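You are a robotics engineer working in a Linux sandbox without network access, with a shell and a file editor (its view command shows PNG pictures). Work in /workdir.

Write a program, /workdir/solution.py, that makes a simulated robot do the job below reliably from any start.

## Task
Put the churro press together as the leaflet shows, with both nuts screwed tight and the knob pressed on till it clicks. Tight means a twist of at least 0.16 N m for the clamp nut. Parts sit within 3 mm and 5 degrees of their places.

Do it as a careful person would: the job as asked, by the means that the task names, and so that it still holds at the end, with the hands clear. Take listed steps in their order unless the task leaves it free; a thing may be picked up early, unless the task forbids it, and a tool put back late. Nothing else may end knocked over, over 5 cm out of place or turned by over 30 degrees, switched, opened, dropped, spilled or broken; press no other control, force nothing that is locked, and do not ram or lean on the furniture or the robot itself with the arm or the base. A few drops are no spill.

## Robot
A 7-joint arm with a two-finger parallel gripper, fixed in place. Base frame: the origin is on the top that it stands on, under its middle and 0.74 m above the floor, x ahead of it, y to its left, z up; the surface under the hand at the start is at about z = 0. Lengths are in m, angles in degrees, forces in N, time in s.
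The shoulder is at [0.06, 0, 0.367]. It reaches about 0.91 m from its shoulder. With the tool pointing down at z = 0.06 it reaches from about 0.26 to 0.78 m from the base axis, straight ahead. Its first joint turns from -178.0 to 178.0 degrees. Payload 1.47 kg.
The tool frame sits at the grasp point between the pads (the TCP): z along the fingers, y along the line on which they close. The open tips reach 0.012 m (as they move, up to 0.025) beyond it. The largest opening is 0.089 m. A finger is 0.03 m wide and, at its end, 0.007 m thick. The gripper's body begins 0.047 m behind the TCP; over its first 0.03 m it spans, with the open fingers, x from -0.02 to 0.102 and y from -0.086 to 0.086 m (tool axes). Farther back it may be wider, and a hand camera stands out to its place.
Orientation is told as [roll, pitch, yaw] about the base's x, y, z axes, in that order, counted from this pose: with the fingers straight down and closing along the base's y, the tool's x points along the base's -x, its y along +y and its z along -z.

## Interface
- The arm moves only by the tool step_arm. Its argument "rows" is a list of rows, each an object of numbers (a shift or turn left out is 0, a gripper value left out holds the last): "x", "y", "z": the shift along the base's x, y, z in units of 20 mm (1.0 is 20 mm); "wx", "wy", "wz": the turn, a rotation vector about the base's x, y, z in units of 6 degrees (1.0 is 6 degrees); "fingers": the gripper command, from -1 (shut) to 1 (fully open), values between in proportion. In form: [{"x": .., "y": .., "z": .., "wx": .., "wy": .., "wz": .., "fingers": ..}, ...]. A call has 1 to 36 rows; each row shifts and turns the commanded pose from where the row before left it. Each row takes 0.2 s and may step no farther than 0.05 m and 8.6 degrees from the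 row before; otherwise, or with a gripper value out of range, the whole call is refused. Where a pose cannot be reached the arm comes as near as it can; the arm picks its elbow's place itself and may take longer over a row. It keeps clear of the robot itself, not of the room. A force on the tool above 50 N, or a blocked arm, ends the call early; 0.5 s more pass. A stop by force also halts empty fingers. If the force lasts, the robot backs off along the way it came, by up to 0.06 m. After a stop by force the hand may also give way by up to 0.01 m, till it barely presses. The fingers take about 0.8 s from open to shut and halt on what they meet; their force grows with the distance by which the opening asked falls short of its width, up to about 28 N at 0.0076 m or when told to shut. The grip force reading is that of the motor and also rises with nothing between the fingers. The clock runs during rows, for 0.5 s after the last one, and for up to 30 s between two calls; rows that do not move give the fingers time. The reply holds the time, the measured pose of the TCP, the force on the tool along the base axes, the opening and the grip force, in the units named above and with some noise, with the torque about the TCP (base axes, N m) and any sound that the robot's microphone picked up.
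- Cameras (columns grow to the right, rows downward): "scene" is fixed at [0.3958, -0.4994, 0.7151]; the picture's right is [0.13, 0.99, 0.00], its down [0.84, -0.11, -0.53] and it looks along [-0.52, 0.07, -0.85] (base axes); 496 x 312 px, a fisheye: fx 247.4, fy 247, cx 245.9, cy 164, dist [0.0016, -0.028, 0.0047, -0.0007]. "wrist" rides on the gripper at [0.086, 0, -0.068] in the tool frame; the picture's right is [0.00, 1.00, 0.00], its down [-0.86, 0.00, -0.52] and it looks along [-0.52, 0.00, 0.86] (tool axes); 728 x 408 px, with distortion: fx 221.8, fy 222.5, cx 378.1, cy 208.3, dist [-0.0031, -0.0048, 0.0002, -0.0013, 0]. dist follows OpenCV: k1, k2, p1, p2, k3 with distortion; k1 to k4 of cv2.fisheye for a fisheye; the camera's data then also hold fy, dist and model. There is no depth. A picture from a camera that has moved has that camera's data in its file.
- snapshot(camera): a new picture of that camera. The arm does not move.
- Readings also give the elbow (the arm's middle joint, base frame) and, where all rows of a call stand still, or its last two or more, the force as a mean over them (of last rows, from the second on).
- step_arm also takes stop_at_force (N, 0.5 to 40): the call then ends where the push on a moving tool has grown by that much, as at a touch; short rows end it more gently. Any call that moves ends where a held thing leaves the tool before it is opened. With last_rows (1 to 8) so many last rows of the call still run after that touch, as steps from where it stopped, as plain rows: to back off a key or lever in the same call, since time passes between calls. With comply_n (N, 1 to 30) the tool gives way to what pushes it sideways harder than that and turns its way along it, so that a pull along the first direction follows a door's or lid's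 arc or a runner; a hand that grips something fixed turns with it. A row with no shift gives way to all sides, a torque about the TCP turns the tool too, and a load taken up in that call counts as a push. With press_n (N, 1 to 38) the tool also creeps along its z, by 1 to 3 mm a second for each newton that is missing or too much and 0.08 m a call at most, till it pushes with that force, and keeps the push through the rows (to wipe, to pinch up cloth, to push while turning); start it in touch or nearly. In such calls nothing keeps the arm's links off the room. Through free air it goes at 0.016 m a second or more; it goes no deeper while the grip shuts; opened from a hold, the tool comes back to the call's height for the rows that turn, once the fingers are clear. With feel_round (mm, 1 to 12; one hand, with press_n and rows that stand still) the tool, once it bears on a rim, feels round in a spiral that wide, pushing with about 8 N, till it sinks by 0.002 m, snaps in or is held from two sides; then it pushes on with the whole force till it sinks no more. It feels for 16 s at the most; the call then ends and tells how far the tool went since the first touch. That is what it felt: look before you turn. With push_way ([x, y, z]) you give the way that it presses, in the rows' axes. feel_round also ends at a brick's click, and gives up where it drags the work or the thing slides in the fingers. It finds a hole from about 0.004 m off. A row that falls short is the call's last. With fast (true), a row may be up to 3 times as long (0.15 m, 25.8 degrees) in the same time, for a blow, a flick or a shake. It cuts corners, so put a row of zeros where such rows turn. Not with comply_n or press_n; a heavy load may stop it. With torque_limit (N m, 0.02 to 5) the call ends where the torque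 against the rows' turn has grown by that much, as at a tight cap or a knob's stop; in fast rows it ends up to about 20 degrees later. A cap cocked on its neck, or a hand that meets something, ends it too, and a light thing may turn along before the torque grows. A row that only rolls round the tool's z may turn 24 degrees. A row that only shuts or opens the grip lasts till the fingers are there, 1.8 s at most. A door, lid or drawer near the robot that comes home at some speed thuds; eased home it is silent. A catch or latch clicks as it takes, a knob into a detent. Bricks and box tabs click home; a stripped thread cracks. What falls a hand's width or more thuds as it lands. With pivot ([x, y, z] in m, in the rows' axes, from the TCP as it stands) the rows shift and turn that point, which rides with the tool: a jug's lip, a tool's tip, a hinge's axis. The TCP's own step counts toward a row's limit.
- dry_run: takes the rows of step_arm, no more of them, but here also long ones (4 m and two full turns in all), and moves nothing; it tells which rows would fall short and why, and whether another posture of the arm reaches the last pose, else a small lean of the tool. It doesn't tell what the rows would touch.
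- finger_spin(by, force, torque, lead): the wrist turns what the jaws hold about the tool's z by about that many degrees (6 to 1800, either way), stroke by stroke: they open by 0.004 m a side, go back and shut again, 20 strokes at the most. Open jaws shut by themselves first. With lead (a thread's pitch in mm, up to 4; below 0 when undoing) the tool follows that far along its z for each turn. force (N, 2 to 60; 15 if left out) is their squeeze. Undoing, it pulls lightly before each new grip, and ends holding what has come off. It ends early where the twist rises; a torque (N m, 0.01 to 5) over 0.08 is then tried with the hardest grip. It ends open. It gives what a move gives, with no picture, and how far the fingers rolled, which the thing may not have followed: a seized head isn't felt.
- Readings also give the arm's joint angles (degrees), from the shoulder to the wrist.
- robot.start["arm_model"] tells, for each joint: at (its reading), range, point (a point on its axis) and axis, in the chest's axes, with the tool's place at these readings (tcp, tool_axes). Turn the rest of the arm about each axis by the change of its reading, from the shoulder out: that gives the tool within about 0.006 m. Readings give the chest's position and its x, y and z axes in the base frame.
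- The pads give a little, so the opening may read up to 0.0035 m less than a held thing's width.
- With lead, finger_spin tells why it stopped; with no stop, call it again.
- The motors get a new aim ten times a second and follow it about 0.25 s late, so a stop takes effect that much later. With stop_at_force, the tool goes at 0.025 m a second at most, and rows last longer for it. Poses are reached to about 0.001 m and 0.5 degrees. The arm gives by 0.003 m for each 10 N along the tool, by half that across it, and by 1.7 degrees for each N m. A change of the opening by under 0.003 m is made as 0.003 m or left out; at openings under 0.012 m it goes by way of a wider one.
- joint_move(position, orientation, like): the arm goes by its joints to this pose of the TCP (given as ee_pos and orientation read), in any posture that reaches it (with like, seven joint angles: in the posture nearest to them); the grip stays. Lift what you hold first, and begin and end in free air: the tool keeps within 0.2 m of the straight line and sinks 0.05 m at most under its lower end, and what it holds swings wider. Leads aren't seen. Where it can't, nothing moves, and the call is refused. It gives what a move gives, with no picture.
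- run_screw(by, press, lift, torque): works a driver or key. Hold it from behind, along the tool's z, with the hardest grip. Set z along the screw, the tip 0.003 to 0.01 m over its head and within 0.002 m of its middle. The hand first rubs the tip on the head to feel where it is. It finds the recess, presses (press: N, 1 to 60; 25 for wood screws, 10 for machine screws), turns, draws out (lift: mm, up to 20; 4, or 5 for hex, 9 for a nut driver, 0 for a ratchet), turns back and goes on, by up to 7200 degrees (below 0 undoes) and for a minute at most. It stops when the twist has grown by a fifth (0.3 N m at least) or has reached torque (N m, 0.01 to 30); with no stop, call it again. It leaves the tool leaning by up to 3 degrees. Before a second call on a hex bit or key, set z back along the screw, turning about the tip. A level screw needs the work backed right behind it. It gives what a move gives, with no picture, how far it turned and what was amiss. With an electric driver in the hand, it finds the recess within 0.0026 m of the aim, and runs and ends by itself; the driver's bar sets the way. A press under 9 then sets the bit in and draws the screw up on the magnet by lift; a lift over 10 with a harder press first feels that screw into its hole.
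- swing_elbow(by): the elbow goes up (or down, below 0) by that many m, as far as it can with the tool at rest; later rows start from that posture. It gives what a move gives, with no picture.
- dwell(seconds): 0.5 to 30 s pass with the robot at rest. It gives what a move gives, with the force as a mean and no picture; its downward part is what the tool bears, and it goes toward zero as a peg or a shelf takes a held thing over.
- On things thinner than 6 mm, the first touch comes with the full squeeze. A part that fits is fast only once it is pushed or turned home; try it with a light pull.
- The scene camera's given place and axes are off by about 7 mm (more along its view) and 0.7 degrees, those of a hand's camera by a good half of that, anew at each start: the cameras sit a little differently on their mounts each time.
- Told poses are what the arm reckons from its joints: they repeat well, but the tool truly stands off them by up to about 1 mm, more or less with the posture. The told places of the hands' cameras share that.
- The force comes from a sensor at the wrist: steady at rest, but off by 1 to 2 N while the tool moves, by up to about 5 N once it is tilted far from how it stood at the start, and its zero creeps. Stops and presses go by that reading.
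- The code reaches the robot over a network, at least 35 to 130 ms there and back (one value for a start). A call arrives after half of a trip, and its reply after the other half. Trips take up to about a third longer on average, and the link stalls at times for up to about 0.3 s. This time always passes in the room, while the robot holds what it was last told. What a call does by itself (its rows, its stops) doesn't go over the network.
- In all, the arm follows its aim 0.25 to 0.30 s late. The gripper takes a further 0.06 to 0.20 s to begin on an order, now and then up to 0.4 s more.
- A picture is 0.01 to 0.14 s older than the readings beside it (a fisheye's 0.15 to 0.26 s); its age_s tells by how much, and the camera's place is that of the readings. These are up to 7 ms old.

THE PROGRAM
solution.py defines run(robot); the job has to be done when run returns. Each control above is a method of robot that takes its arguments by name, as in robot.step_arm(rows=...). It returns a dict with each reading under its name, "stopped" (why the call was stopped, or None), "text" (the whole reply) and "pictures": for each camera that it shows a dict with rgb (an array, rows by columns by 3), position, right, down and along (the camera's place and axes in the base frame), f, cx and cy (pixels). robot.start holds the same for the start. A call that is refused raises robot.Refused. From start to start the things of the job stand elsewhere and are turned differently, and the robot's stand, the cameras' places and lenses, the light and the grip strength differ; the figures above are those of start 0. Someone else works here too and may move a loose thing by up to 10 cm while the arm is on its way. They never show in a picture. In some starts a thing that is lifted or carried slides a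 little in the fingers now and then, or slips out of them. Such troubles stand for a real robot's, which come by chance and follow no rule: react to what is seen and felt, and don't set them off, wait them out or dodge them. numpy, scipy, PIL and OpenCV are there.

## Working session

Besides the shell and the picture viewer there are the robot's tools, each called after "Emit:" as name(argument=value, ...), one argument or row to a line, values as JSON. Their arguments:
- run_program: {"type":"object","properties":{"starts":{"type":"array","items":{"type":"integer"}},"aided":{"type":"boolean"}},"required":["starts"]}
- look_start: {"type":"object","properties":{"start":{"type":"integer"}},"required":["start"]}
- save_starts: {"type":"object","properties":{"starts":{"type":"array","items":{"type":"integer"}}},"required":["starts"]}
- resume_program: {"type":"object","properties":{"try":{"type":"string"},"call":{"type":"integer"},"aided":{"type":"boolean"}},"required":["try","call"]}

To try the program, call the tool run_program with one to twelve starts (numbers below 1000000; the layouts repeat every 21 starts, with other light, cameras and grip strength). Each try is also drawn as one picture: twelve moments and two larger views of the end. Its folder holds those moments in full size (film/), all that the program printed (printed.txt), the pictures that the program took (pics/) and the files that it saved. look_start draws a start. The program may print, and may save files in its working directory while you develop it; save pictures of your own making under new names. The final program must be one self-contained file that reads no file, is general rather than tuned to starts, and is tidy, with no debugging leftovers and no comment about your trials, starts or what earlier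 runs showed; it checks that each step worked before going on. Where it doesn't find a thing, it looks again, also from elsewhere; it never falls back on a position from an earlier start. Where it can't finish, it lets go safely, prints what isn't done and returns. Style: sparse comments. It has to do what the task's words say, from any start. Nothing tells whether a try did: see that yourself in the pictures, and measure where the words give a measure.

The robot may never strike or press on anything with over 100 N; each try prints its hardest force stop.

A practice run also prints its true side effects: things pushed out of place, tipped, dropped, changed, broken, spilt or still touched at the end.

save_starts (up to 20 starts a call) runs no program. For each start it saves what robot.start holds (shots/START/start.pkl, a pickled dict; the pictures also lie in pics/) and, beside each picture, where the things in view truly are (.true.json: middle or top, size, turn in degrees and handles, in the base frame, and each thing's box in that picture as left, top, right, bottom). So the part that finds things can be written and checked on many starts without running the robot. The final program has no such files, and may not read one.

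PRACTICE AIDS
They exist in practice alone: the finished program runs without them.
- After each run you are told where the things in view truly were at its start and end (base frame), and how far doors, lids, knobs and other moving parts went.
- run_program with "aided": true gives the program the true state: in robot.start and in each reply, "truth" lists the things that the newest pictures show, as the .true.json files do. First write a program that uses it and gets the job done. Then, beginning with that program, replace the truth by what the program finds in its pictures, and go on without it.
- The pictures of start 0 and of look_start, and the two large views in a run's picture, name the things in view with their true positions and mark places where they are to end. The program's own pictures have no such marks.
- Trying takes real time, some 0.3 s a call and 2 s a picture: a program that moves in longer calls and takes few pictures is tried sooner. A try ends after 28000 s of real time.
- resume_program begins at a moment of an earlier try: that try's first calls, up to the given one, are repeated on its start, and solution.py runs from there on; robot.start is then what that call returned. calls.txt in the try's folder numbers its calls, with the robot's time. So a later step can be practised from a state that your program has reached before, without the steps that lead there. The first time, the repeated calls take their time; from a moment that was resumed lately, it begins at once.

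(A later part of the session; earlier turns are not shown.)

Emit:
run_program(
  starts=[311,312,313,314,315,316,317,318,319,320,321,322],
  aided=true,
)

```text
start 311: the program ran to its end; ended at 2017 s after 965 calls; force stops 0; side effects: none; picture: runs/057_start311/film.png
truly, at the start (base frame, m): press stand middle [0.504, -0.14, 0.122], turned 134.0 degrees; drip pan middle [0.343, -0.034, 0.009], turned -20.0 degrees; bridge plate middle [0.31, -0.154, 0.006], turned -48.0 degrees; nozzle holder middle [0.354, 0.119, 0.022], turned -119.0 degrees; star nozzle middle [0.662, -0.043, 0.019], turned -125.0 degrees; seal ring middle [0.419, 0.173, 0.004], turned 140.0 degrees; dough barrel middle [0.634, -0.287, 0.055], turned 150.0 degrees; dough plunger middle [0.806, -0.033, 0.076], turned -1.0 degrees; guide bar middle [0.56, -0.492, 0.007], turned 112.0 degrees; stop collar middle [0.703, -0.325, 0.006], turned 92.0 degrees; clamp nut middle [0.257, 0.087, 0.008], turned 109.0 degrees; clamp nut middle [0.567, -0.339, 0.008], turned 107.0 degrees; palm knob middle [0.585, -0.009, 0.017], turned 116.0 degrees; nozzle rest middle [0.47, 0.103, 0.016], turned 135.0 degrees; churro press leaflet middle [0.613, 0.225, 0.133], turned -45.0 degrees
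truly, at the end (base frame, m): press stand middle [0.504, -0.14, 0.122], turned 134.0 degrees; drip pan middle [0.504, -0.139, 0.024], turned -46.0 degrees; bridge plate middle [0.503, -0.139, 0.081], turned -46.0 degrees; nozzle holder middle [0.504, -0.138, 0.095], turned -3.0 degrees; dough barrel middle [0.504, -0.139, 0.163], turned 159.0 degrees; guide bar middle [0.504, -0.139, 0.225], turned 134.0 degrees; stop collar middle [0.504, -0.139, 0.238], turned 99.0 degrees; clamp nut middle [0.45, -0.084, 0.24], turned -46.0 degrees; clamp nut middle [0.558, -0.196, 0.24], turned -173.0 degrees; palm knob middle [0.504, -0.139, 0.265], turned 102.0 degrees
drill holder 0.121 -0.078 0.18
Setback with the holder: drill.
drill nozzle -0.101 -0.05 0.18
Setback with the nozzle: drill.
drill first nut 0.089 0.058 0.22
Setback with the first nut: drill.
drill second nut -0.058 -0.073 0.18
Setback with the second nut: drill.
The churro press is put together.

start 312: the program ran to its end; ended at 519 s after 354 calls; force stops 0; side effects: none; picture: runs/057_start312/film.png
truly, at the start (base frame, m): press stand middle [0.539, -0.092, 0.122], turned 49.0 degrees; drip pan middle [0.298, 0.221, 0.009], turned 131.0 degrees; bridge plate middle [0.21, 0.042, 0.006], turned -32.0 degrees; nozzle holder middle [0.26, 0.336, 0.022], turned -102.0 degrees; star nozzle middle [0.38, -0.037, 0.019], turned -143.0 degrees; seal ring middle [0.371, 0.084, 0.004], turned -174.0 degrees; dough barrel middle [0.69, -0.186, 0.055], turned -31.0 degrees; dough plunger middle [0.832, -0.073, 0.076], turned 17.0 degrees; guide bar middle [0.57, -0.312, 0.007], turned 32.0 degrees; stop collar middle [0.745, -0.048, 0.006], turned 168.0 degrees; clamp nut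 middle [0.426, -0.285, 0.008], turned 140.0 degrees; palm knob middle [0.629, -0.4, 0.017], turned 147.0 degrees; churro press leaflet middle [0.532, 0.305, 0.133], turned -45.0 degrees; nozzle rest middle [0.4, 0.173, 0.016], turned 135.0 degrees
truly, at the end (base frame, m): press stand middle [0.539, -0.092, 0.122], turned 49.0 degrees; drip pan middle [0.538, -0.092, 0.024], turned 49.0 degrees; bridge plate middle [0.628, -0.047, 0.048], turned -161.0 degrees; nozzle holder middle [0.26, 0.336, 0.022], turned -102.0 degrees; star nozzle middle [0.38, -0.037, 0.019], turned -143.0 degrees; seal ring middle [0.371, 0.084, 0.004], turned -174.0 degrees; dough barrel middle [0.69, -0.186, 0.055], turned -31.0 degrees; dough plunger middle [0.832, -0.073, 0.076], turned 17.0 degrees; guide bar middle [0.57, -0.312, 0.007], turned 32.0 degrees; stop collar middle [0.745, -0.048, 0.006], turned 168.0 degrees; clamp nut middle [0.426, -0.285, 0.008], turned 140.0 degrees; palm knob middle [0.629, -0.4, 0.017], turned 147.0 degrees
drill plate 0.057 -0.051 0.28
Setback with the plate: drill.
Stopped: the plate is not to be seen. Not fitted: plate, holder, nozzle, ring, barrel, plunger, bar, first nut, second nut, collar, knob.

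start 313: the program ran to its end; ended at 1879 s after 908 calls; force stops 0; side effects: none; picture: runs/057_start313/film.png
truly, at the start (base frame, m): press stand middle [0.341, -0.35, 0.122], turned -151.0 degrees; drip pan middle [0.334, -0.13, 0.009], turned -77.0 degrees; bridge plate middle [0.181, -0.105, 0.006], turned -97.0 degrees; nozzle holder middle [0.39, 0.127, 0.022], turned 176.0 degrees; star nozzle middle [0.431, -0.176, 0.023], turned -56.0 degrees; seal ring middle [0.437, -0.082, 0.004], turned -146.0 degrees; dough barrel middle [0.31, -0.508, 0.055], turned 101.0 degrees; dough plunger middle [0.148, -0.485, 0.076], turned 53.0 degrees; guide bar middle [0.133, -0.654, 0.007], turned 10.0 degrees; stop collar middle [0.373, -0.753, 0.006], turned 163.0 degrees; clamp nut middle [0.357, -0.007, 0.008], turned 3.0 degrees; clamp nut middle [0.46, -0.712, 0.008], turned 163.0 degrees; palm knob middle [0.232, -0.55, 0.017], turned -152.0 degrees; nozzle rest middle [0.431, -0.176, 0.016], turned 124.0 degrees
truly, at the end (base frame, m): press stand middle [0.341, -0.349, 0.122], turned -151.0 degrees; drip pan middle [0.341, -0.348, 0.024], turned 29.0 degrees; bridge plate middle [0.341, -0.349, 0.081], turned -151.0 degrees; nozzle holder middle [0.341, -0.349, 0.095], turned 126.0 degrees; dough barrel middle [0.341, -0.348, 0.163], turned -48.0 degrees; dough plunger middle [0.341, -0.349, 0.184], turned 83.0 degrees; guide bar middle [0.341, -0.348, 0.225], turned -151.0 degrees; stop collar middle [0.341, -0.349, 0.238], turned -139.0 degrees; clamp nut middle [0.273, -0.387, 0.24], turned 17.0 degrees; clamp nut middle [0.409, -0.312, 0.24], turned -76.0 degrees; palm knob middle [0.341, -0.349, 0.265], turned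 -63.0 degrees; nozzle rest middle [0.431, -0.176, 0.016], turned 124.0 degrees
drill pan 0.08 -0.058 0.1
Setback with the pan: drill.
drill barrel 0.013 0.045 0.27
Setback with the barrel: drill.
drill second nut 0.07 0.083 0.18
Setback with the second nut: drill.
drill knob -0.023 -0.049 0.21
Setback with the knob: drill.
The churro press is put together.

start 314: the program ran to its end; ended at 2049 s after 1123 calls; force stops 0; side effects: none; picture: runs/057_start314/film.png
truly, at the start (base frame, m): press stand middle [0.289, -0.179, 0.122], turned -86.0 degrees; drip pan middle [0.305, 0.025, 0.009], turned -66.0 degrees; bridge plate middle [0.173, 0.049, 0.006], turned -105.0 degrees; nozzle holder middle [0.171, 0.262, 0.022], turned 21.0 degrees; star nozzle middle [0.322, 0.17, 0.019], turned 127.0 degrees; seal ring middle [0.397, 0.261, 0.004], turned -83.0 degrees; dough barrel middle [0.447, -0.061, 0.055], turned 172.0 degrees; dough plunger middle [0.41, -0.206, 0.076], turned -163.0 degrees; guide bar middle [0.187, -0.518, 0.007], turned -81.0 degrees; stop collar middle [0.264, -0.385, 0.006], turned 46.0 degrees; clamp nut middle [0.409, 0.184, 0.008], turned 167.0 degrees; clamp nut middle [0.127, -0.258, 0.008], turned -3.0 degrees; palm knob middle [0.04, -0.293, 0.017], turned 15.0 degrees; nozzle rest middle [0.405, 0.04, 0.016], turned 90.0 degrees; churro press leaflet middle [0.597, 0.083, 0.133], turned -90.0 degrees
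truly, at the end (base frame, m): press stand middle [0.287, -0.18, 0.122], turned -87.0 degrees; drip pan middle [0.286, -0.18, 0.024], turned 93.0 degrees; bridge plate middle [0.287, -0.18, 0.081], turned 93.0 degrees; nozzle holder middle [0.286, -0.181, 0.095], turned -86.0 degrees; dough barrel middle [0.286, -0.18, 0.163], turned 170.0 degrees; dough plunger middle [0.286, -0.18, 0.184], turned -172.0 degrees; guide bar middle [0.287, -0.179, 0.225], turned -88.0 degrees; stop collar middle [0.264, -0.385, 0.006], turned 46.0 degrees; clamp nut middle [0.364, -0.121, 0.01], turned 158.0 degrees; clamp nut middle [0.291, -0.258, 0.24], turned 86.0 degrees; palm knob middle [0.04, -0.293, 0.017], turned 15.0 degrees
drill pan -0.022 0.081 0.1
Setback with the pan: drill.
drill ring -0.126 -0.043 0.18
Setback with the ring: drill.
drill second nut 0.052 -0.077 0.26
Setback with the second nut: drill.
Setback with the second nut: the arm met something on its way down.
Setback with the second nut: the arm met something on its way down.
Setback with the second nut: the arm met something on its way down.
Setback with the second nut: the arm met something on its way down.
Setback with the second nut: the arm met something on its way down.
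Setback with the second nut: the arm met something on its way down.
Stopped: the arm met something on its way down. Not fitted: second nut, collar, knob.

start 315: the program ran to its end; ended at 2409 s after 1304 calls; force stops 0; side effects: none; picture: runs/057_start315/film.png
truly, at the start (base frame, m): press stand middle [0.278, -0.367, 0.122], turned 69.0 degrees; drip pan middle [0.289, -0.157, 0.009], turned -82.0 degrees; bridge plate middle [0.19, -0.118, 0.006], turned -80.0 degrees; nozzle holder middle [0.315, -0.005, 0.022], turned 0.0 degrees; star nozzle middle [0.395, -0.057, 0.019], turned -44.0 degrees; seal ring middle [0.333, 0.091, 0.004], turned -134.0 degrees; dough barrel middle [0.0, -0.453, 0.055], turned -7.0 degrees; dough plunger middle [0.607, -0.525, 0.076], turned 150.0 degrees; guide bar middle [0.287, -0.542, 0.007], turned 0.0 degrees; stop collar middle [0.213, -0.631, 0.006], turned -161.0 degrees; clamp nut middle [0.173, 0.064, 0.008], turned -139.0 degrees; clamp nut middle [0.183, -0.694, 0.008], turned -103.0 degrees; palm knob middle [0.436, -0.705, 0.017], turned 167.0 degrees; churro press leaflet middle [0.567, -0.067, 0.133], turned -89.0 degrees; nozzle rest middle [0.405, -0.16, 0.016], turned 90.0 degrees
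truly, at the end (base frame, m): press stand middle [0.277, -0.366, 0.122], turned 69.0 degrees; drip pan middle [0.279, -0.366, 0.024], turned 69.0 degrees; bridge plate middle [0.277, -0.365, 0.081], turned -112.0 degrees; nozzle holder middle [0.279, -0.365, 0.095], turned -57.0 degrees; dough barrel middle [0.281, -0.365, 0.163], turned 32.0 degrees; dough plunger middle [0.278, -0.366, 0.184], turned 147.0 degrees; guide bar middle [0.277, -0.365, 0.225], turned -111.0 degrees; stop collar middle [0.313, -0.48, 0.013], turned -136.0 degrees; clamp nut middle [0.305, -0.294, 0.24], turned 137.0 degrees; clamp nut middle [0.249, -0.439, 0.24], turned -13.0 degrees; palm knob middle [0.436, -0.705, 0.017], turned 167.0 degrees
drill plate -0.031 -0.036 0.22
Setback with the plate: drill.
drill nozzle -0.095 -0.083 0.18
Setback with the nozzle: drill.
drill collar -0.098 -0.056 0.19
Setback with the collar: drill.
Setback with the collar: there is no room to take the collar.
Setback with the collar: there is no room to take the collar.
Setback with the collar: there is no room to take the collar.
Setback with the collar: the arm met something on its way down.
Setback with the collar: there is no room to take the collar.
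Setback with the collar: there is no room to take the collar.
Stopped: there is no room to take the collar. Not fitted: collar, knob.

start 316: the program ran to its end; ended at 1772 s after 855 calls; force stops 0; side effects: none; picture: runs/057_start316/film.png
truly, at the start (base frame, m): press stand middle [0.408, 0.029, 0.122], turned -133.0 degrees; drip pan middle [0.614, 0.191, 0.009], turned -36.0 degrees; bridge plate middle [0.513, 0.293, 0.006], turned -120.0 degrees; nozzle holder middle [0.835, 0.238, 0.022], turned 62.0 degrees; star nozzle middle [0.585, 0.011, 0.019], turned 16.0 degrees; seal ring middle [0.712, 0.222, 0.004], turned 109.0 degrees; dough barrel middle [0.5, -0.144, 0.055], turned -133.0 degrees; dough plunger middle [0.465, -0.248, 0.076], turned 97.0 degrees; guide bar middle [0.181, -0.282, 0.007], turned 111.0 degrees; stop collar middle [0.481, -0.047, 0.006], turned -51.0 degrees; clamp nut middle [0.762, 0.366, 0.008], turned -61.0 degrees; clamp nut middle [0.227, -0.016, 0.008], turned 56.0 degrees; palm knob middle [0.317, -0.184, 0.017], turned -81.0 degrees; churro press leaflet middle [0.8, -0.037, 0.133], turned -135.0 degrees; nozzle rest middle [0.668, 0.095, 0.016], turned 45.0 degrees
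truly, at the end (base frame, m): press stand middle [0.408, 0.029, 0.122], turned -133.0 degrees; drip pan middle [0.408, 0.03, 0.024], turned 48.0 degrees; bridge plate middle [0.407, 0.03, 0.081], turned -133.0 degrees; nozzle holder middle [0.408, 0.03, 0.095], turned 41.0 degrees; dough barrel middle [0.408, 0.031, 0.163], turned -112.0 degrees; guide bar middle [0.408, 0.03, 0.225], turned -133.0 degrees; stop collar middle [0.408, 0.031, 0.238], turned -56.0 degrees; clamp nut middle [0.355, -0.028, 0.24], turned -178.0 degrees; clamp nut middle [0.461, 0.087, 0.24], turned -145.0 degrees; palm knob middle [0.408, 0.031, 0.265], turned -37.0 degrees
drill nozzle -0.076 -0.075 0.18
Setback with the nozzle: drill.
drill ring -0.075 0.067 0.19
Setback with the ring: drill.
Setback with the bar: the part slipped out of the fingers.
Setback with the bar: the part slipped out of the fingers.
drill first nut 0.122 -0.038 0.27
Setback with the first nut: drill.
The churro press is put together.

start 317: the program ran to its end; ended at 2038 s after 1091 calls; force stops 0; side effects: none; picture: runs/057_start317/film.png
truly, at the start (base frame, m): press stand middle [0.503, -0.044, 0.122], turned 138.0 degrees; drip pan middle [0.349, 0.115, 0.009], turned -53.0 degrees; bridge plate middle [0.232, -0.012, 0.006], turned -25.0 degrees; nozzle holder middle [0.189, 0.271, 0.022], turned -158.0 degrees; star nozzle middle [0.226, 0.353, 0.019], turned 34.0 degrees; seal ring middle [0.295, 0.227, 0.004], turned 31.0 degrees; dough barrel middle [0.578, -0.257, 0.055], turned 85.0 degrees; dough plunger middle [0.676, -0.152, 0.076], turned -47.0 degrees; guide bar middle [0.619, -0.345, 0.007], turned 55.0 degrees; clamp nut middle [0.315, 0.318,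 0.008], turned 2.0 degrees; clamp nut middle [0.343, -0.237, 0.008], turned 35.0 degrees; palm knob middle [0.82, -0.299, 0.017], turned 112.0 degrees
truly, at the end (base frame, m): press stand middle [0.502, -0.045, 0.122], turned 138.0 degrees; drip pan middle [0.503, -0.045, 0.024], turned -42.0 degrees; bridge plate middle [0.501, -0.045, 0.081], turned -42.0 degrees; nozzle holder middle [0.501, -0.045, 0.095], turned 129.0 degrees; dough barrel middle [0.502, -0.046, 0.163], turned -137.0 degrees; guide bar middle [0.502, -0.045, 0.225], turned -43.0 degrees; stop collar middle [0.502, -0.046, 0.238], turned 60.0 degrees; clamp nut middle [0.445, 0.008, 0.24], turned 92.0 degrees; clamp nut middle [0.56, -0.097, 0.24], turned -96.0 degrees; palm knob middle [0.502, -0.046, 0.265], turned 170.0 degrees
drill barrel 0.039 -0.067 0.27
Setback with the barrel: drill.
drill plunger 0.05 -0.072 0.31
Setback with the plunger: drill.
drill second nut -0.001 -0.046 0.31
Setback with the second nut: drill.
drill collar 0.114 0.08 0.25
Setback with the collar: drill.
The churro press is put together.

start 318: the program ran to its end; ended at 1666 s after 1085 calls; force stops 0; side effects: churro nozzle was dropped, not set down; churro plunger was dropped, not set down; churro barrel was dropped, not set down; picture: runs/057_start318/film.png
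truly, at the start (base frame, m): press stand middle [0.478, 0.041, 0.122], turned -139.0 degrees; drip pan middle [0.737, 0.147, 0.009], turned -158.0 degrees; bridge plate middle [0.489, 0.313, 0.006], turned -159.0 degrees; nozzle holder middle [0.623, 0.225, 0.022], turned 121.0 degrees; star nozzle middle [0.637, 0.405, 0.019], turned 22.0 degrees; seal ring middle [0.711, 0.36, 0.004], turned 74.0 degrees; dough barrel middle [0.538, -0.142, 0.055], turned -68.0 degrees; dough plunger middle [0.373, -0.122, 0.076], turned 28.0 degrees; guide bar middle [0.299, -0.216, 0.007], turned -42.0 degrees; stop collar middle [0.543, -0.234, 0.006], turned -150.0 degrees; clamp nut middle [0.565, -0.02, 0.008], turned 47.0 degrees; clamp nut middle [0.258, -0.022, 0.008], turned 31.0 degrees; palm knob middle [0.364, -0.376, 0.017], turned -111.0 degrees; nozzle rest middle [0.668, 0.095, 0.016], turned 45.0 degrees; churro press leaflet middle [0.818, 0.006, 0.133], turned -136.0 degrees
truly, at the end (base frame, m): press stand middle [0.478, 0.041, 0.122], turned -139.0 degrees; drip pan middle [0.477, 0.04, 0.024], turned -139.0 degrees; bridge plate middle [0.477, 0.04, 0.081], turned -138.0 degrees; nozzle holder middle [0.478, 0.04, 0.095], turned 103.0 degrees; dough barrel middle [0.477, 0.04, 0.163], turned 18.0 degrees; guide bar middle [0.477, 0.04, 0.225], turned 42.0 degrees; stop collar middle [0.543, -0.234, 0.006], turned -150.0 degrees; clamp nut middle [0.258, -0.022, 0.008], turned 31.0 degrees; palm knob middle [0.364, -0.376, 0.017], turned -111.0 degrees
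drill nozzle 0.037 -0.079 0.18
Setback with the nozzle: drill.
Setback with the nozzle: the part slipped out of the fingers.
Setback with the nozzle: the part slipped out of the fingers.
drill barrel 0.098 -0.043 0.26
Setback with the barrel: drill.
drill plunger -0.07 0.036 0.36
Setback with the plunger: drill.
drill first nut 0.1 0.033 0.32
Setback with the first nut: drill.
Setback with the first nut: there is no room to take the first nut.
Setback with the first nut: there is no room to take the first nut.
Setback with the first nut: there is no room to take the first nut.
Setback with the first nut: the arm met something on its way down.
Setback with the first nut: there is no room to take the first nut.
Setback with the first nut: there is no room to take the first nut.
Stopped: there is no room to take the first nut. Not fitted: first nut, second nut, collar, knob.

start 319: the program ran to its end; ended at 2601 s after 1393 calls; force stops 0; side effects: none; picture: runs/057_start319/film.png
truly, at the start (base frame, m): press stand middle [0.506, 0.167, 0.122], turned -58.0 degrees; drip pan middle [0.31, 0.082, 0.009], turned -21.0 degrees; bridge plate middle [0.356, -0.056, 0.006], turned 22.0 degrees; nozzle holder middle [0.195, 0.254, 0.022], turned 18.0 degrees; star nozzle middle [0.318, 0.254, 0.023], turned -13.0 degrees; dough barrel middle [0.713, 0.256, 0.055], turned -20.0 degrees; dough plunger middle [0.769, 0.352, 0.076], turned -93.0 degrees; guide bar middle [0.77, 0.092, 0.007], turned -163.0 degrees; stop collar middle [0.587, -0.013, 0.006], turned 114.0 degrees; clamp nut middle [0.193, 0.103, 0.008], turned -124.0 degrees; clamp nut middle [0.704, 0.331, 0.008], turned -114.0 degrees; palm knob middle [0.67, -0.16, 0.017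], turned -145.0 degrees; churro press leaflet middle [0.288, 0.443, 0.133], turned -2.0 degrees; nozzle rest middle [0.318, 0.254, 0.016], turned 167.0 degrees
truly, at the end (base frame, m): press stand middle [0.506, 0.167, 0.122], turned -58.0 degrees; drip pan middle [0.506, 0.168, 0.024], turned -57.0 degrees; bridge plate middle [0.506, 0.167, 0.081], turned -59.0 degrees; nozzle holder middle [0.506, 0.167, 0.095], turned -171.0 degrees; dough barrel middle [0.505, 0.167, 0.163], turned -33.0 degrees; dough plunger middle [0.506, 0.167, 0.184], turned -84.0 degrees; guide bar middle [0.506, 0.166, 0.225], turned -58.0 degrees; stop collar middle [0.506, 0.167, 0.238], turned 137.0 degrees; clamp nut middle [0.465, 0.233, 0.24], turned 12.0 degrees; clamp nut middle [0.548, 0.101, 0.24], turned -72.0 degrees; palm knob middle [0.506, 0.167, 0.265], turned -108.0 degrees
drill holder -0.099 -0.053 0.18
Setback with the holder: drill.
Setback with the holder: the part slipped out of the fingers.
drill plunger 0.037 -0.067 0.38
Setback with the plunger: drill.
drill bar -0.045 -0.072 0.27
Setback with the bar: drill.
Setback with the bar: the arm did not get where it should.
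drill second nut 0.091 -0.048 0.31
Setback with the second nut: drill.
Setback with the second nut: the arm met something on its way down.
Setback with the second nut: there is no room to take the second nut.
Setback with the second nut: there is no room to take the second nut.
The churro press is put together.

start 320: the program ran to its end; ended at 1839 s after 883 calls; force stops 0; side effects: none; picture: runs/057_start320/film.png
truly, at the start (base frame, m): press stand middle [0.305, -0.16, 0.122], turned -90.0 degrees; drip pan middle [0.287, 0.026, 0.009], turned 108.0 degrees; bridge plate middle [0.182, 0.129, 0.006], turned -104.0 degrees; nozzle holder middle [0.397, 0.125, 0.022], turned 163.0 degrees; star nozzle middle [0.45, -0.258, 0.019], turned -144.0 degrees; seal ring middle [0.409, 0.24, 0.004], turned 159.0 degrees; dough barrel middle [0.219, -0.339, 0.055], turned 172.0 degrees; dough plunger middle [0.52, -0.371, 0.076], turned 138.0 degrees; guide bar middle [0.199, -0.519, 0.007], turned 137.0 degrees; stop collar middle [0.326, -0.506, 0.006], turned -151.0 degrees; clamp nut middle [0.341, 0.223, 0.008], turned -86.0 degrees; clamp nut middle [0.416, -0.118, 0.008], turned -149.0 degrees; palm knob middle [0.415, -0.034, 0.017], turned -75.0 degrees; nozzle rest middle [0.405, 0.04, 0.016], turned 90.0 degrees; churro press leaflet middle [0.592, 0.04, 0.133], turned -90.0 degrees
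truly, at the end (base frame, m): press stand middle [0.305, -0.16, 0.122], turned -90.0 degrees; drip pan middle [0.306, -0.16, 0.024], turned -90.0 degrees; bridge plate middle [0.306, -0.16, 0.081], turned -90.0 degrees; nozzle holder middle [0.392, -0.225, 0.027], turned -109.0 degrees; star nozzle middle [0.45, -0.258, 0.019], turned -144.0 degrees; seal ring middle [0.409, 0.24, 0.004], turned 159.0 degrees; dough barrel middle [0.219, -0.339, 0.055], turned 172.0 degrees; dough plunger middle [0.52, -0.371, 0.076], turned 138.0 degrees; guide bar middle [0.199, -0.519, 0.007], turned 137.0 degrees; stop collar middle [0.326, -0.506, 0.006], turned -151.0 degrees; clamp nut middle [0.341, 0.223, 0.008], turned -86.0 degrees; clamp nut middle [0.43, -0.104, 0.008], turned -167.0 degrees; palm knob middle [0.415, -0.034, 0.017], turned -75.0 degrees
drill holder 0.012 -0.056 0.18
Setback with the holder: drill.
Setback with the holder: the holder could not be taken.
Setback with the holder: the holder could not be taken.
Setback with the holder: the holder could not be taken.
Setback with the holder: the holder could not be taken.
Setback with the holder: the holder could not be taken.
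Setback with the holder: the holder could not be taken.
Stopped: the holder could not be taken. Not fitted: holder, nozzle, ring, barrel, plunger, bar, first nut, second nut, collar, knob.

start 321: the program ran to its end; ended at 1884 s after 936 calls; force stops 0; side effects: none; picture: runs/057_start321/film.png
truly, at the start (base frame, m): press stand middle [0.302, 0.232, 0.122], turned -92.0 degrees; drip pan middle [0.417, 0.536, 0.009], turned 145.0 degrees; bridge plate middle [0.113, 0.475, 0.006], turned -61.0 degrees; nozzle holder middle [0.245, 0.458, 0.022], turned -51.0 degrees; star nozzle middle [0.301, 0.605, 0.019], turned 2.0 degrees; seal ring middle [0.293, 0.698, 0.004], turned -33.0 degrees; dough barrel middle [0.181, -0.19, 0.055], turned 46.0 degrees; dough plunger middle [0.4, 0.059, 0.076], turned 58.0 degrees; guide bar middle [0.319, -0.043, 0.007], turned -159.0 degrees; stop collar middle [0.529, 0.176, 0.006], turned -64.0 degrees; clamp nut middle [0.341, 0.416, 0.008], turned -174.0 degrees; clamp nut middle [0.448, -0.074, 0.008], turned 78.0 degrees; palm knob middle [0.434, 0.365, 0.017], turned -67.0 degrees; nozzle rest middle [0.405, 0.44, 0.016], turned 90.0 degrees
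truly, at the end (base frame, m): press stand middle [0.302, 0.232, 0.122], turned -92.0 degrees; drip pan middle [0.3, 0.234, 0.024], turned 88.0 degrees; bridge plate middle [0.302, 0.232, 0.081], turned 88.0 degrees; nozzle holder middle [0.301, 0.232, 0.095], turned -69.0 degrees; dough barrel middle [0.302, 0.233, 0.163], turned -44.0 degrees; dough plunger middle [0.302, 0.233, 0.184], turned 148.0 degrees; guide bar middle [0.301, 0.233, 0.225], turned -92.0 degrees; clamp nut middle [0.299, 0.154, 0.24], turned 159.0 degrees; clamp nut middle [0.304, 0.31, 0.24], turned -54.0 degrees; palm knob middle [0.302, 0.233, 0.265], turned -85.0 degrees
drill plate 0.019 -0.064 0.18
Setback with the plate: drill.
drill barrel -0.106 -0.064 0.23
Setback with the barrel: drill.
drill first nut -0.082 -0.076 0.27
Setback with the first nut: drill.
drill second nut -0.052 -0.082 0.27
Setback with the second nut: drill.
The churro press is put together.

start 322: the program ran to its end; ended at 1103 s after 736 calls; force stops 0; side effects: none; picture: runs/057_start322/film.png
truly, at the start (base frame, m): press stand middle [0.256, 0.1, 0.122], turned 165.0 degrees; drip pan middle [0.219, 0.405, 0.009], turned 129.0 degrees; nozzle holder middle [0.278, 0.521, 0.022], turned -165.0 degrees; star nozzle middle [0.216, 0.281, 0.019], turned -106.0 degrees; seal ring middle [0.357, 0.372, 0.004], turned -164.0 degrees; dough barrel middle [0.444, -0.206, 0.055], turned -102.0 degrees; dough plunger middle [0.354, -0.149, 0.076], turned -14.0 degrees; guide bar middle [0.064, -0.323, 0.007], turned -159.0 degrees; stop collar middle [0.344, -0.062, 0.006], turned -27.0 degrees; clamp nut middle [0.0, -0.174, 0.008], turned 117.0 degrees; palm knob middle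 [0.321, -0.268, 0.017], turned 124.0 degrees
truly, at the end (base frame, m): press stand middle [0.256, 0.1, 0.122], turned 165.0 degrees; drip pan middle [0.256, 0.1, 0.024], turned -15.0 degrees; bridge plate middle [0.257, 0.099, 0.081], turned -14.0 degrees; nozzle holder middle [0.257, 0.1, 0.095], turned 33.0 degrees; star nozzle middle [0.257, 0.101, 0.082], turned 121.0 degrees; seal ring middle [0.152, 0.171, 0.015], turned -162.0 degrees; dough barrel middle [0.444, -0.206, 0.055], turned -102.0 degrees; dough plunger middle [0.354, -0.149, 0.076], turned -14.0 degrees; guide bar middle [0.064, -0.323, 0.007], turned -159.0 degrees; stop collar middle [0.344, -0.062, 0.006], turned -27.0 degrees; clamp nut middle [0.073, 0.511, 0.008], turned -152.0 degrees; clamp nut middle [0.0, -0.174, 0.008], turned 117.0 degrees; palm knob middle [0.321, -0.268, 0.017], turned 124.0 degrees
Setback with the plate: the part slipped out of the fingers.
drill holder -0.112 -0.024 0.18
Setback with the holder: drill.
Setback with the nozzle: the part slipped out of the fingers.
Setback with the nozzle: the part slipped out of the fingers.
drill ring 0.093 -0.053 0.19
Setback with the ring: drill.
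Setback with the ring: there is no room to take the ring.
Setback with the ring: there is no room to take the ring.
Setback with the ring: there is no room to take the ring.
Setback with the ring: there is no room to take the ring.
Setback with the ring: there is no room to take the ring.
Setback with the ring: there is no room to take the ring.
Stopped: there is no room to take the ring. Not fitted: ring, barrel, plunger, bar, first nut, second nut, collar, knob.
```

```bash
cd /workdir; cat build.sh; wc -l src/*; ls dev; cat src/g_hand.py
```

```text
#!/bin/bash
cd /workdir
if [ "$1" = final ]; then cat src/[a-z]_*.py > solution.py; else cat src/[a-z]_*.py dev/hook.py "$@" > solution.py; fi
python3 -c "import ast;ast.parse(open('solution.py').read())"
  196 src/a_geom.py
  153 src/b_arm.py
  122 src/c_parts.py
  338 src/d_vision.py
  239 src/e_table.py
  281 src/f_plan.py
  315 src/g_hand.py
  316 src/h_job.py
 1960 total
base.py
base2.py
col.py
crop.py
ev.pkl
hook.py
kin.py
landings.py
lib.py
loc.py
m.png
m1.py
m2.png
m2.py
m3.py
meas.py
mont.py
mv.py
o2.py
off.py
off2.py
ov.py
over.py
over0.png
over1.png
resume.py
sharp.py
snapmont.py
spins.py
src_022
story.py
t1.py
t10.py
t11.py
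t12.py
t13.py
t14.py
t15.py
t16.py
t17.py
t18.py
t19.py
t2.py
t20.py
t21.py
t22.py
t23.py
t24.py
t25.py
t26.py
t27.py
t28.py
t29.py
t3.py
t30.py
t31.py
t32.py
t33.py
t34.py
t35.py
t36.py
t37.py
t4.py
t5.py
t6.py
t7.py
t8.py
t9.py
t_both.py
t_c237.py
t_drop.py
t_dump.py
t_free.py
t_go.py
t_h255.py
t_n258.py
t_noz.py
t_nut.py
t_pl.py
t_rake.py
t_stand.py
t_survey.py
t_topple.py
t_touch.py
tune.py
upstats.py
vis.py
vm.py
w0.png
w1.png
w2.png
x1.pkl

# ---------------------------------------------------------------- fetching parts

SURVEY = [(-80, 0.33, 0), (-62, 0.38, 33), (-22, 0.38, 33), (0, 0.33, 0), (22, 0.38, 33), (62, 0.38, 33), (80, 0.33, 0)]
HIGH = 0.42
EVERYTHING = ['stand'] + LOOSE[:-2] + ['rest'] + LOOSE[-2:]
SEAT_SPREAD = [0.003, 0.003, 0.004, 0.007, 0.007, 0.007]


class Lost(Failed):
    """A part is nowhere to be seen."""


class Fetcher:
    """Finds parts, takes them and keeps track of how they sit in the fingers."""

    def __init__(self, robot):
        self.arm, self.table = Arm(robot), Table()
        self.camera = Camera(inverse(self.arm.pose) @ told_pose(robot.start['pictures']['wrist']))
        self.name = self.grip = self.held = self.held_view = None
        self.vain_drag = np.zeros(3)

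    @property
    def stand(self):
        return self.table.things['stand']

    def look(self):
        return View(self.arm.robot.snapshot(camera='wrist')['pictures']['wrist'], self.arm.opening, self.camera)

    def cross(self, poses):
        for batch in stages(poses):
            if not self.arm.follow(batch, still=batch[-1] is poses[-1]):
                if self.arm.bumped:
                    raise Failed('the arm met something on its way')
                self.arm.straighten()
                reached = np.argmin([np.linalg.norm(pose - self.arm.aim) for pose in batch])
                if not self.arm.follow(batch[reached:], still=1):
                    raise Failed('the arm did not get where it should')
            self.arm.straighten()

    def way_to(self, pose, lowest=0.0):
        """The poses across to above the pose, with a load as low as may be, and those down to it; or None."""
        arm, obstacles = self.arm, self.table.obstacles()
        load = placed(self.held, shape(self.name).spheres) if arm.holding else None
        legs = way(arm.aim, pose, arm.opening, obstacles, load, lowest)
        if legs is None:
            return None
        up, across, down = legs
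        low = arm.holding and across and not lowest and kept_low(arm.aim, across, arm.opening, obstacles, load)
        return low if low and not wrings(low) and arm.can_follow(low, arm.opening) else up + across, down

    def descend(self, poses):
        if not self.arm.follow(poses, still=1, stop_at_force=6):
            raise Failed('the arm met something on its way down')

    def go(self, pose, lowest=0.0):
        legs = self.way_to(pose, lowest)
        if legs is None:
            raise Failed('the arm has no clear way')
        self.cross(legs[0])
        self.descend(legs[1])

    def rise(self):
        """Takes the empty hand up above the work, points it down, opens it and brings the elbow up."""
        arm = self.arm
        arm.aim = arm.pose
        for _ in range(3):
            if arm.lift(np.clip(HIGH - arm.aim[2, 3], 0, 0.05), 0.012) or arm.bumped:
                break
            roomier = (from_polar(to_polar(arm.aim)[0], 0.4, 0) - arm.aim)[:2, 3]
            arm.move(shifted(arm.aim, capped(roomier, 0.008)), 0.004, stop_at_force=3)
        azimuth, radius, height, _, _, roll = to_polar(arm.aim)
        top = within_reach([azimuth, max(radius, 0.33), max(height, HIGH), 0, 0, roll])
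        if not arm.follow(sum(route(arm.aim, top, HIGH), [])) and not arm.bumped:
            arm.brushed |= height < 0.3
            arm.repose(top)
        arm.grip(FULL_OPEN)
        arm.straighten()

    def survey(self, turn=0):
        views = []
        for azimuth, radius, lean in SURVEY[::1 if to_polar(self.arm.aim)[0] < 0 else -1]:
            pose = from_polar(np.radians(azimuth + turn), radius, HIGH, np.radians(lean), 0, np.radians(3 * turn))
            self.cross(sum(route(self.arm.aim, pose, HIGH, 0.38), []))
            views.append(self.look())
        return views

    def get_bearings(self):
        arm = self.arm
        arm.grip(FULL_OPEN)
        arm.lift(max(0.0, HIGH - arm.aim[2, 3]), 0.04)
        arm.repose(from_polar(to_polar(arm.aim)[0], 0.35, HIGH))
        views = self.survey()
        self.camera.balance(views)
        self.table.find_room(views)
        if self.table.find(views, ['stand']):
            views += self.survey(turn=14)
            if self.table.find(views, ['stand']):
                raise Failed('the stand is not to be seen')
        self.table.find(views, EVERYTHING)
        views += self.views_of(self.stand)
        self.measure_stand(views, SEAT_SPREAD)
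        self.table.find(views, EVERYTHING[1:])

    def views_of(self, spot):
        hands = [spot @ flat(0, 0, turn, 0.31) @ frame([0], DOWN) for turn in np.radians([50, 130, 230, 310])]
        hands = [hand for hand in hands if room(hand, self.arm.opening, self.table.obstacles()) > 0]
        views = []
        for hand in sorted(hands, key=lambda hand: to_polar(hand)[5]):
            self.go(hand)
            views.append(self.look())
        return views

    def measure_stand(self, views, seat_spread=None):
        if not views:
            return
        edges = shape('stand').edges
        pose, _ = fit(views, edges[edges[:, 2] == BASE_TOP], self.stand, [0.01, 0.01, 0, 0, 0, 0.05],
                      reaches=(9, 6, 4), seat_spread=seat_spread)
        pose, _ = fit(views, edges, pose, [0.01, 0.01, 0.002, 0, 0, 0.05], reaches=(5, 3, 2, 1.5), seat_spread=seat_spread)
        self.table.things['stand'] = flat(*pose[:2, 3], heading(pose))

    def follow_stand(self):
        before, fitted = self.stand, self.table.fitted
        self.rise()
        self.arm.brushed = False
        views = self.views_of(before)
        score, found = Map(views, before[:2, 3], 0.32).find('stand', near(before, 0.17))
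        found = turned_like('stand', found, before)
        if score > 0.6 * SURE and gap(found, before) + 0.1 * abs(wrap(heading(found) - heading(before))) > 0.012:
            self.table.things['stand'] = found
            views += self.views_of(found)
        self.measure_stand(views)
        for name in fitted:
            fitted[name] = self.stand @ inverse(before) @ fitted[name]

    def search(self, name):
        self.rise()
        for turn in (14, -14, 0):
            views = self.survey(turn) + (self.views_of(self.stand) if turn <= 0 else [])
            self.table.refresh(views)
            if self.table.find_again(views, name):
                return True
        return False

    def approach(self, hand, opening):
        """The poses up, across and down to just short of the hand pose; None if the arm cannot get there."""
        legs = way(self.arm.aim, backed(hand), opening, self.table.obstacles(), lowest=0.27)
        return legs if legs and self.arm.can_follow(sum(legs, []) + [hand], opening) else None

    def choose_grasp(self, name, missed):
        """The best grasp that the arm can reach; after a second miss, one unlike those that have missed."""
        table = self.table
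        choices = grasps(name, table.things[name], table.obstacles(but=name))
        choices.sort(key=lambda grasp: sum(np.linalg.norm(grasp.hand - hand) < 0.5 for hand in missed[1:]))
        for grasp in choices[:16]:
            if legs := self.approach(grasp.hand, grasp.grip.width + grasp.grip.spare):
                return grasp._replace(direct=grasp.direct and not table.askew(name)), legs
        return None

    def drag(self, name):
        """Draws a part that cannot be taken where it lies into the open, with the shut fingertips."""
        arm, table, pose = self.arm, self.table, self.table.things[name]
        shift = self.vain_drag = way_into_open(name, pose, table, self.vain_drag)
        table.doubt(name)
        for hand in pressings(name, pose, shift, table.obstacles(but=name, wall_back=0.01))[:16]:
            if legs := self.approach(hand, 0):
                break
        else:
            del table.things[name]
            raise Failed(f'there is no room to take the {name}')
        self.cross(legs[0] + legs[1])
        arm.grip(0)
        self.descend(legs[2] + [backed(hand, 0.035)])
        tips = lowest_of(placed(hand, finger_spheres(0)))
        way_in = [hand, raised(hand, -0.6 * tips)] if rolls(name, pose) else [backed(hand, -0.02)]
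        if all(arm.move(step, 0.003, stop_at_force=3) for step in way_in):
            arm.move(shifted(arm.aim, shift), 0.004, stop_at_force=6)
        else:
            arm.move(shifted(arm.aim, shift), 0.005, press_n=5, push_way=[0, 0, -1], stop_at_force=15)
        arm.move(backed(arm.aim), 0.015)
        self.rise()
        azimuth, radius = to_polar(shifted(pose, shift / 2))[:2]
        views = self.views_of(flat(*from_polar(azimuth, np.clip(radius, 0.25, 0.6), 0)[:2, 3], azimuth))
        if table.find_again(views, name, pose[:2, 3], 0.25) and gap(table.things[name], pose) > 0.02:
            self.vain_drag = np.zeros(3)

    def hover_over(self, name, missed):
        """Brings the open fingers over the part; gives the grasp, or None if it does not lie as expected."""
        arm, table = self.arm, self.table
        if not (name in table.things or self.search(name) or table.forget_doubts() and self.search(name)):
            raise Lost(f'the {name} is not to be seen')
        if arm.drift > 12:
            self.rise()
        planned_at = table.things[name]
        choice = table.doubts(name, shape(name).middle(planned_at)[:2]) != 2 and self.choose_grasp(name, missed)
        if not choice:
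            return self.drag(name)
        grasp, (up, across, down) = choice
        opening = grasp.grip.width + grasp.grip.spare
        self.cross(up + across)
        views = [self.look()]
        table.refresh(views)
        if gap(table.things[name], planned_at) > 0.015 or room(backed(grasp.hand), opening, table.obstacles()) < -0.01:
            return None
        arm.grip(opening)
        self.descend(down)
        views.append(self.look())
        pose = table.locate(views, name)
        if pose is not None:
            table.things[name] = pose
            hand, turn = pose @ inverse(planned_at) @ grasp.hand, wrap(yaw_of(pose) - yaw_of(planned_at))
            level = abs(pose - planned_at)[2, 3] < ON_STAND / 2 or not upright(pose)
            alike = level and abs(tilt_of(pose) - tilt_of(planned_at)) < 0.1
            if alike and abs(turn) < 0.5 and room(hand, opening, table.obstacles(but=name)) > -0.008:
                return grasp._replace(hand=hand)
            if alike and 0.5 < abs(turn) < 1.1:  # a small part's turn reads differently from different sides
                pivot = frame(shape(name).middle(pose))
                table.things[name] = pivot @ flat(0, 0, -turn / 2) @ inverse(pivot) @ pose
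        arm.follow(down[::-1] + (up + across)[-1:])
        if pose is None:
            missed.append(grasp.hand)
            table.doubt(name)
            arm.grip(FULL_OPEN)
            table.find_again([views[-1], self.look()], name, planned_at[:2, 3], 0.25)
        return None

    def close_on(self, name, grasp):
        arm, grip, empty = self.arm, grasp.grip, False
        arm.move(backed(grasp.hand, 0.045))
        arm.aim = arm.pose
        there = arm.move(grasp.hand, 0.004, still=1, stop_at_force=4)
        short = (arm.aim - grasp.hand)[2, 3]
        if there or not grasp.direct and short < (BASE_TOP if self.table.askew(name) else 0.003) and arm.lift(0.0007):
            arm.grip(grip.width - (0.004 if name == 'ring' else 0.012))
            view = self.look()
            pose = self.table.gripped(view, name, grasp) if arm.grips(grip.width) else None
            if pose is not None:
                self.name, self.grip, self.held, self.held_view = name, grip, inverse(view.hand) @ pose, view
                del self.table.things[name]
                arm.holding = True
                self.lift_clear()
                return True
            empty = arm.opening < grip.width
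            arm.grip(grip.width + grip.spare)
        if empty or self.table.askew(name):
            self.table.doubt(name)
        arm.move(backed(grasp.hand))
        return False

    def lift_clear(self):
        arm, load = self.arm, placed(self.held, shape(self.name).spheres)
        low = raised(arm.aim, 0.022)
        shift = way_out(low, arm.opening, load, self.table)
        poses = [low, shifted(low, shift), raised(shifted(low, shift), 0.023)]
        arm.follow([pose for a, b in zip([arm.aim] + poses, poses) for pose in between(a, b, 0.012)])

    def check_held(self):
        """Measures anew how the part sits in the fingers; True if it has slid."""
        view, edges = self.look(), shape(self.name).edges
        before = self.held_view.hand @ self.held
        if unmoved(self.held_view, view, edges, before):
            return False
        bias = inverse(fit_held(self.held_view, edges, before, STRAIGHT)[0]) @ before
        expected = view.hand @ self.held @ inverse(bias)
        pose, share = slid_to(view, edges, expected)
        held = inverse(view.hand) @ pose @ bias
        slid = share > 0.3 and abs(apply(held, edges[:, :3]) - apply(self.held, edges[:, :3])).max() > 0.001
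        if slid:
            self.held, self.held_view = held, view
        return slid

    def let_go(self):
        self.arm.holding = False
        self.arm.grip(self.grip.width + self.grip.spare)

    def spot_for_held(self, lowest):
        arm, opening = self.arm, self.grip.width + self.grip.spare
        for _, setting in settings(self.name, arm.aim @ self.held, arm.aim, self.grip.width)[:9:2]:
            for hand in islice(resting_places(self.name, self.held, setting, arm.aim, opening, self.table), 8):
                legs = self.way_to(raised(hand, 0.025), lowest)
                if legs and arm.can_follow(sum(legs, []) + [hand], arm.opening):
                    return hand, legs
        raise Failed(f'there is no room to put the {self.name} down')

    def set_down(self, lowest=0.0):
        """Puts the held part down at a free spot, as nearly upright as the hand can bring it."""
        arm, part = self.arm, shape(self.name)
        hand, (across, down) = self.spot_for_held(lowest)
        self.cross(across)
        if arm.follow(down, stop_at_force=4) and arm.move(raised(hand, 0.006), 0.003, stop_at_force=2):
            arm.move(raised(hand, -0.003), 0.0007, stop_at_force=1.5)
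        pose = arm.pose @ self.held
        tilt = min(part.tilts, key=lambda tilt: abs(tilt - tilt_of(pose)))
        yaw = yaw_of(pose) if upright(pose) else np.arctan2(pose[1, 2], pose[0, 2])
        self.table.things[self.name] = part.resting(part.middle(pose), yaw, tilt)
        self.let_go()
        arm.rest()
        arm.move(backed(arm.aim), 0.015)

    def take(self, name):
        missed = []
        for _ in range(12):
            if self.arm.brushed:
                self.follow_stand()
            grasp = self.hover_over(name, missed)
            if grasp is None:
                continue
            if not self.close_on(name, grasp):
                missed.append(grasp.hand)
            elif grasp.direct and not self.arm.brushed:
                return
            else:
                self.set_down()
        raise Failed(f'the {name} could not be taken')
```

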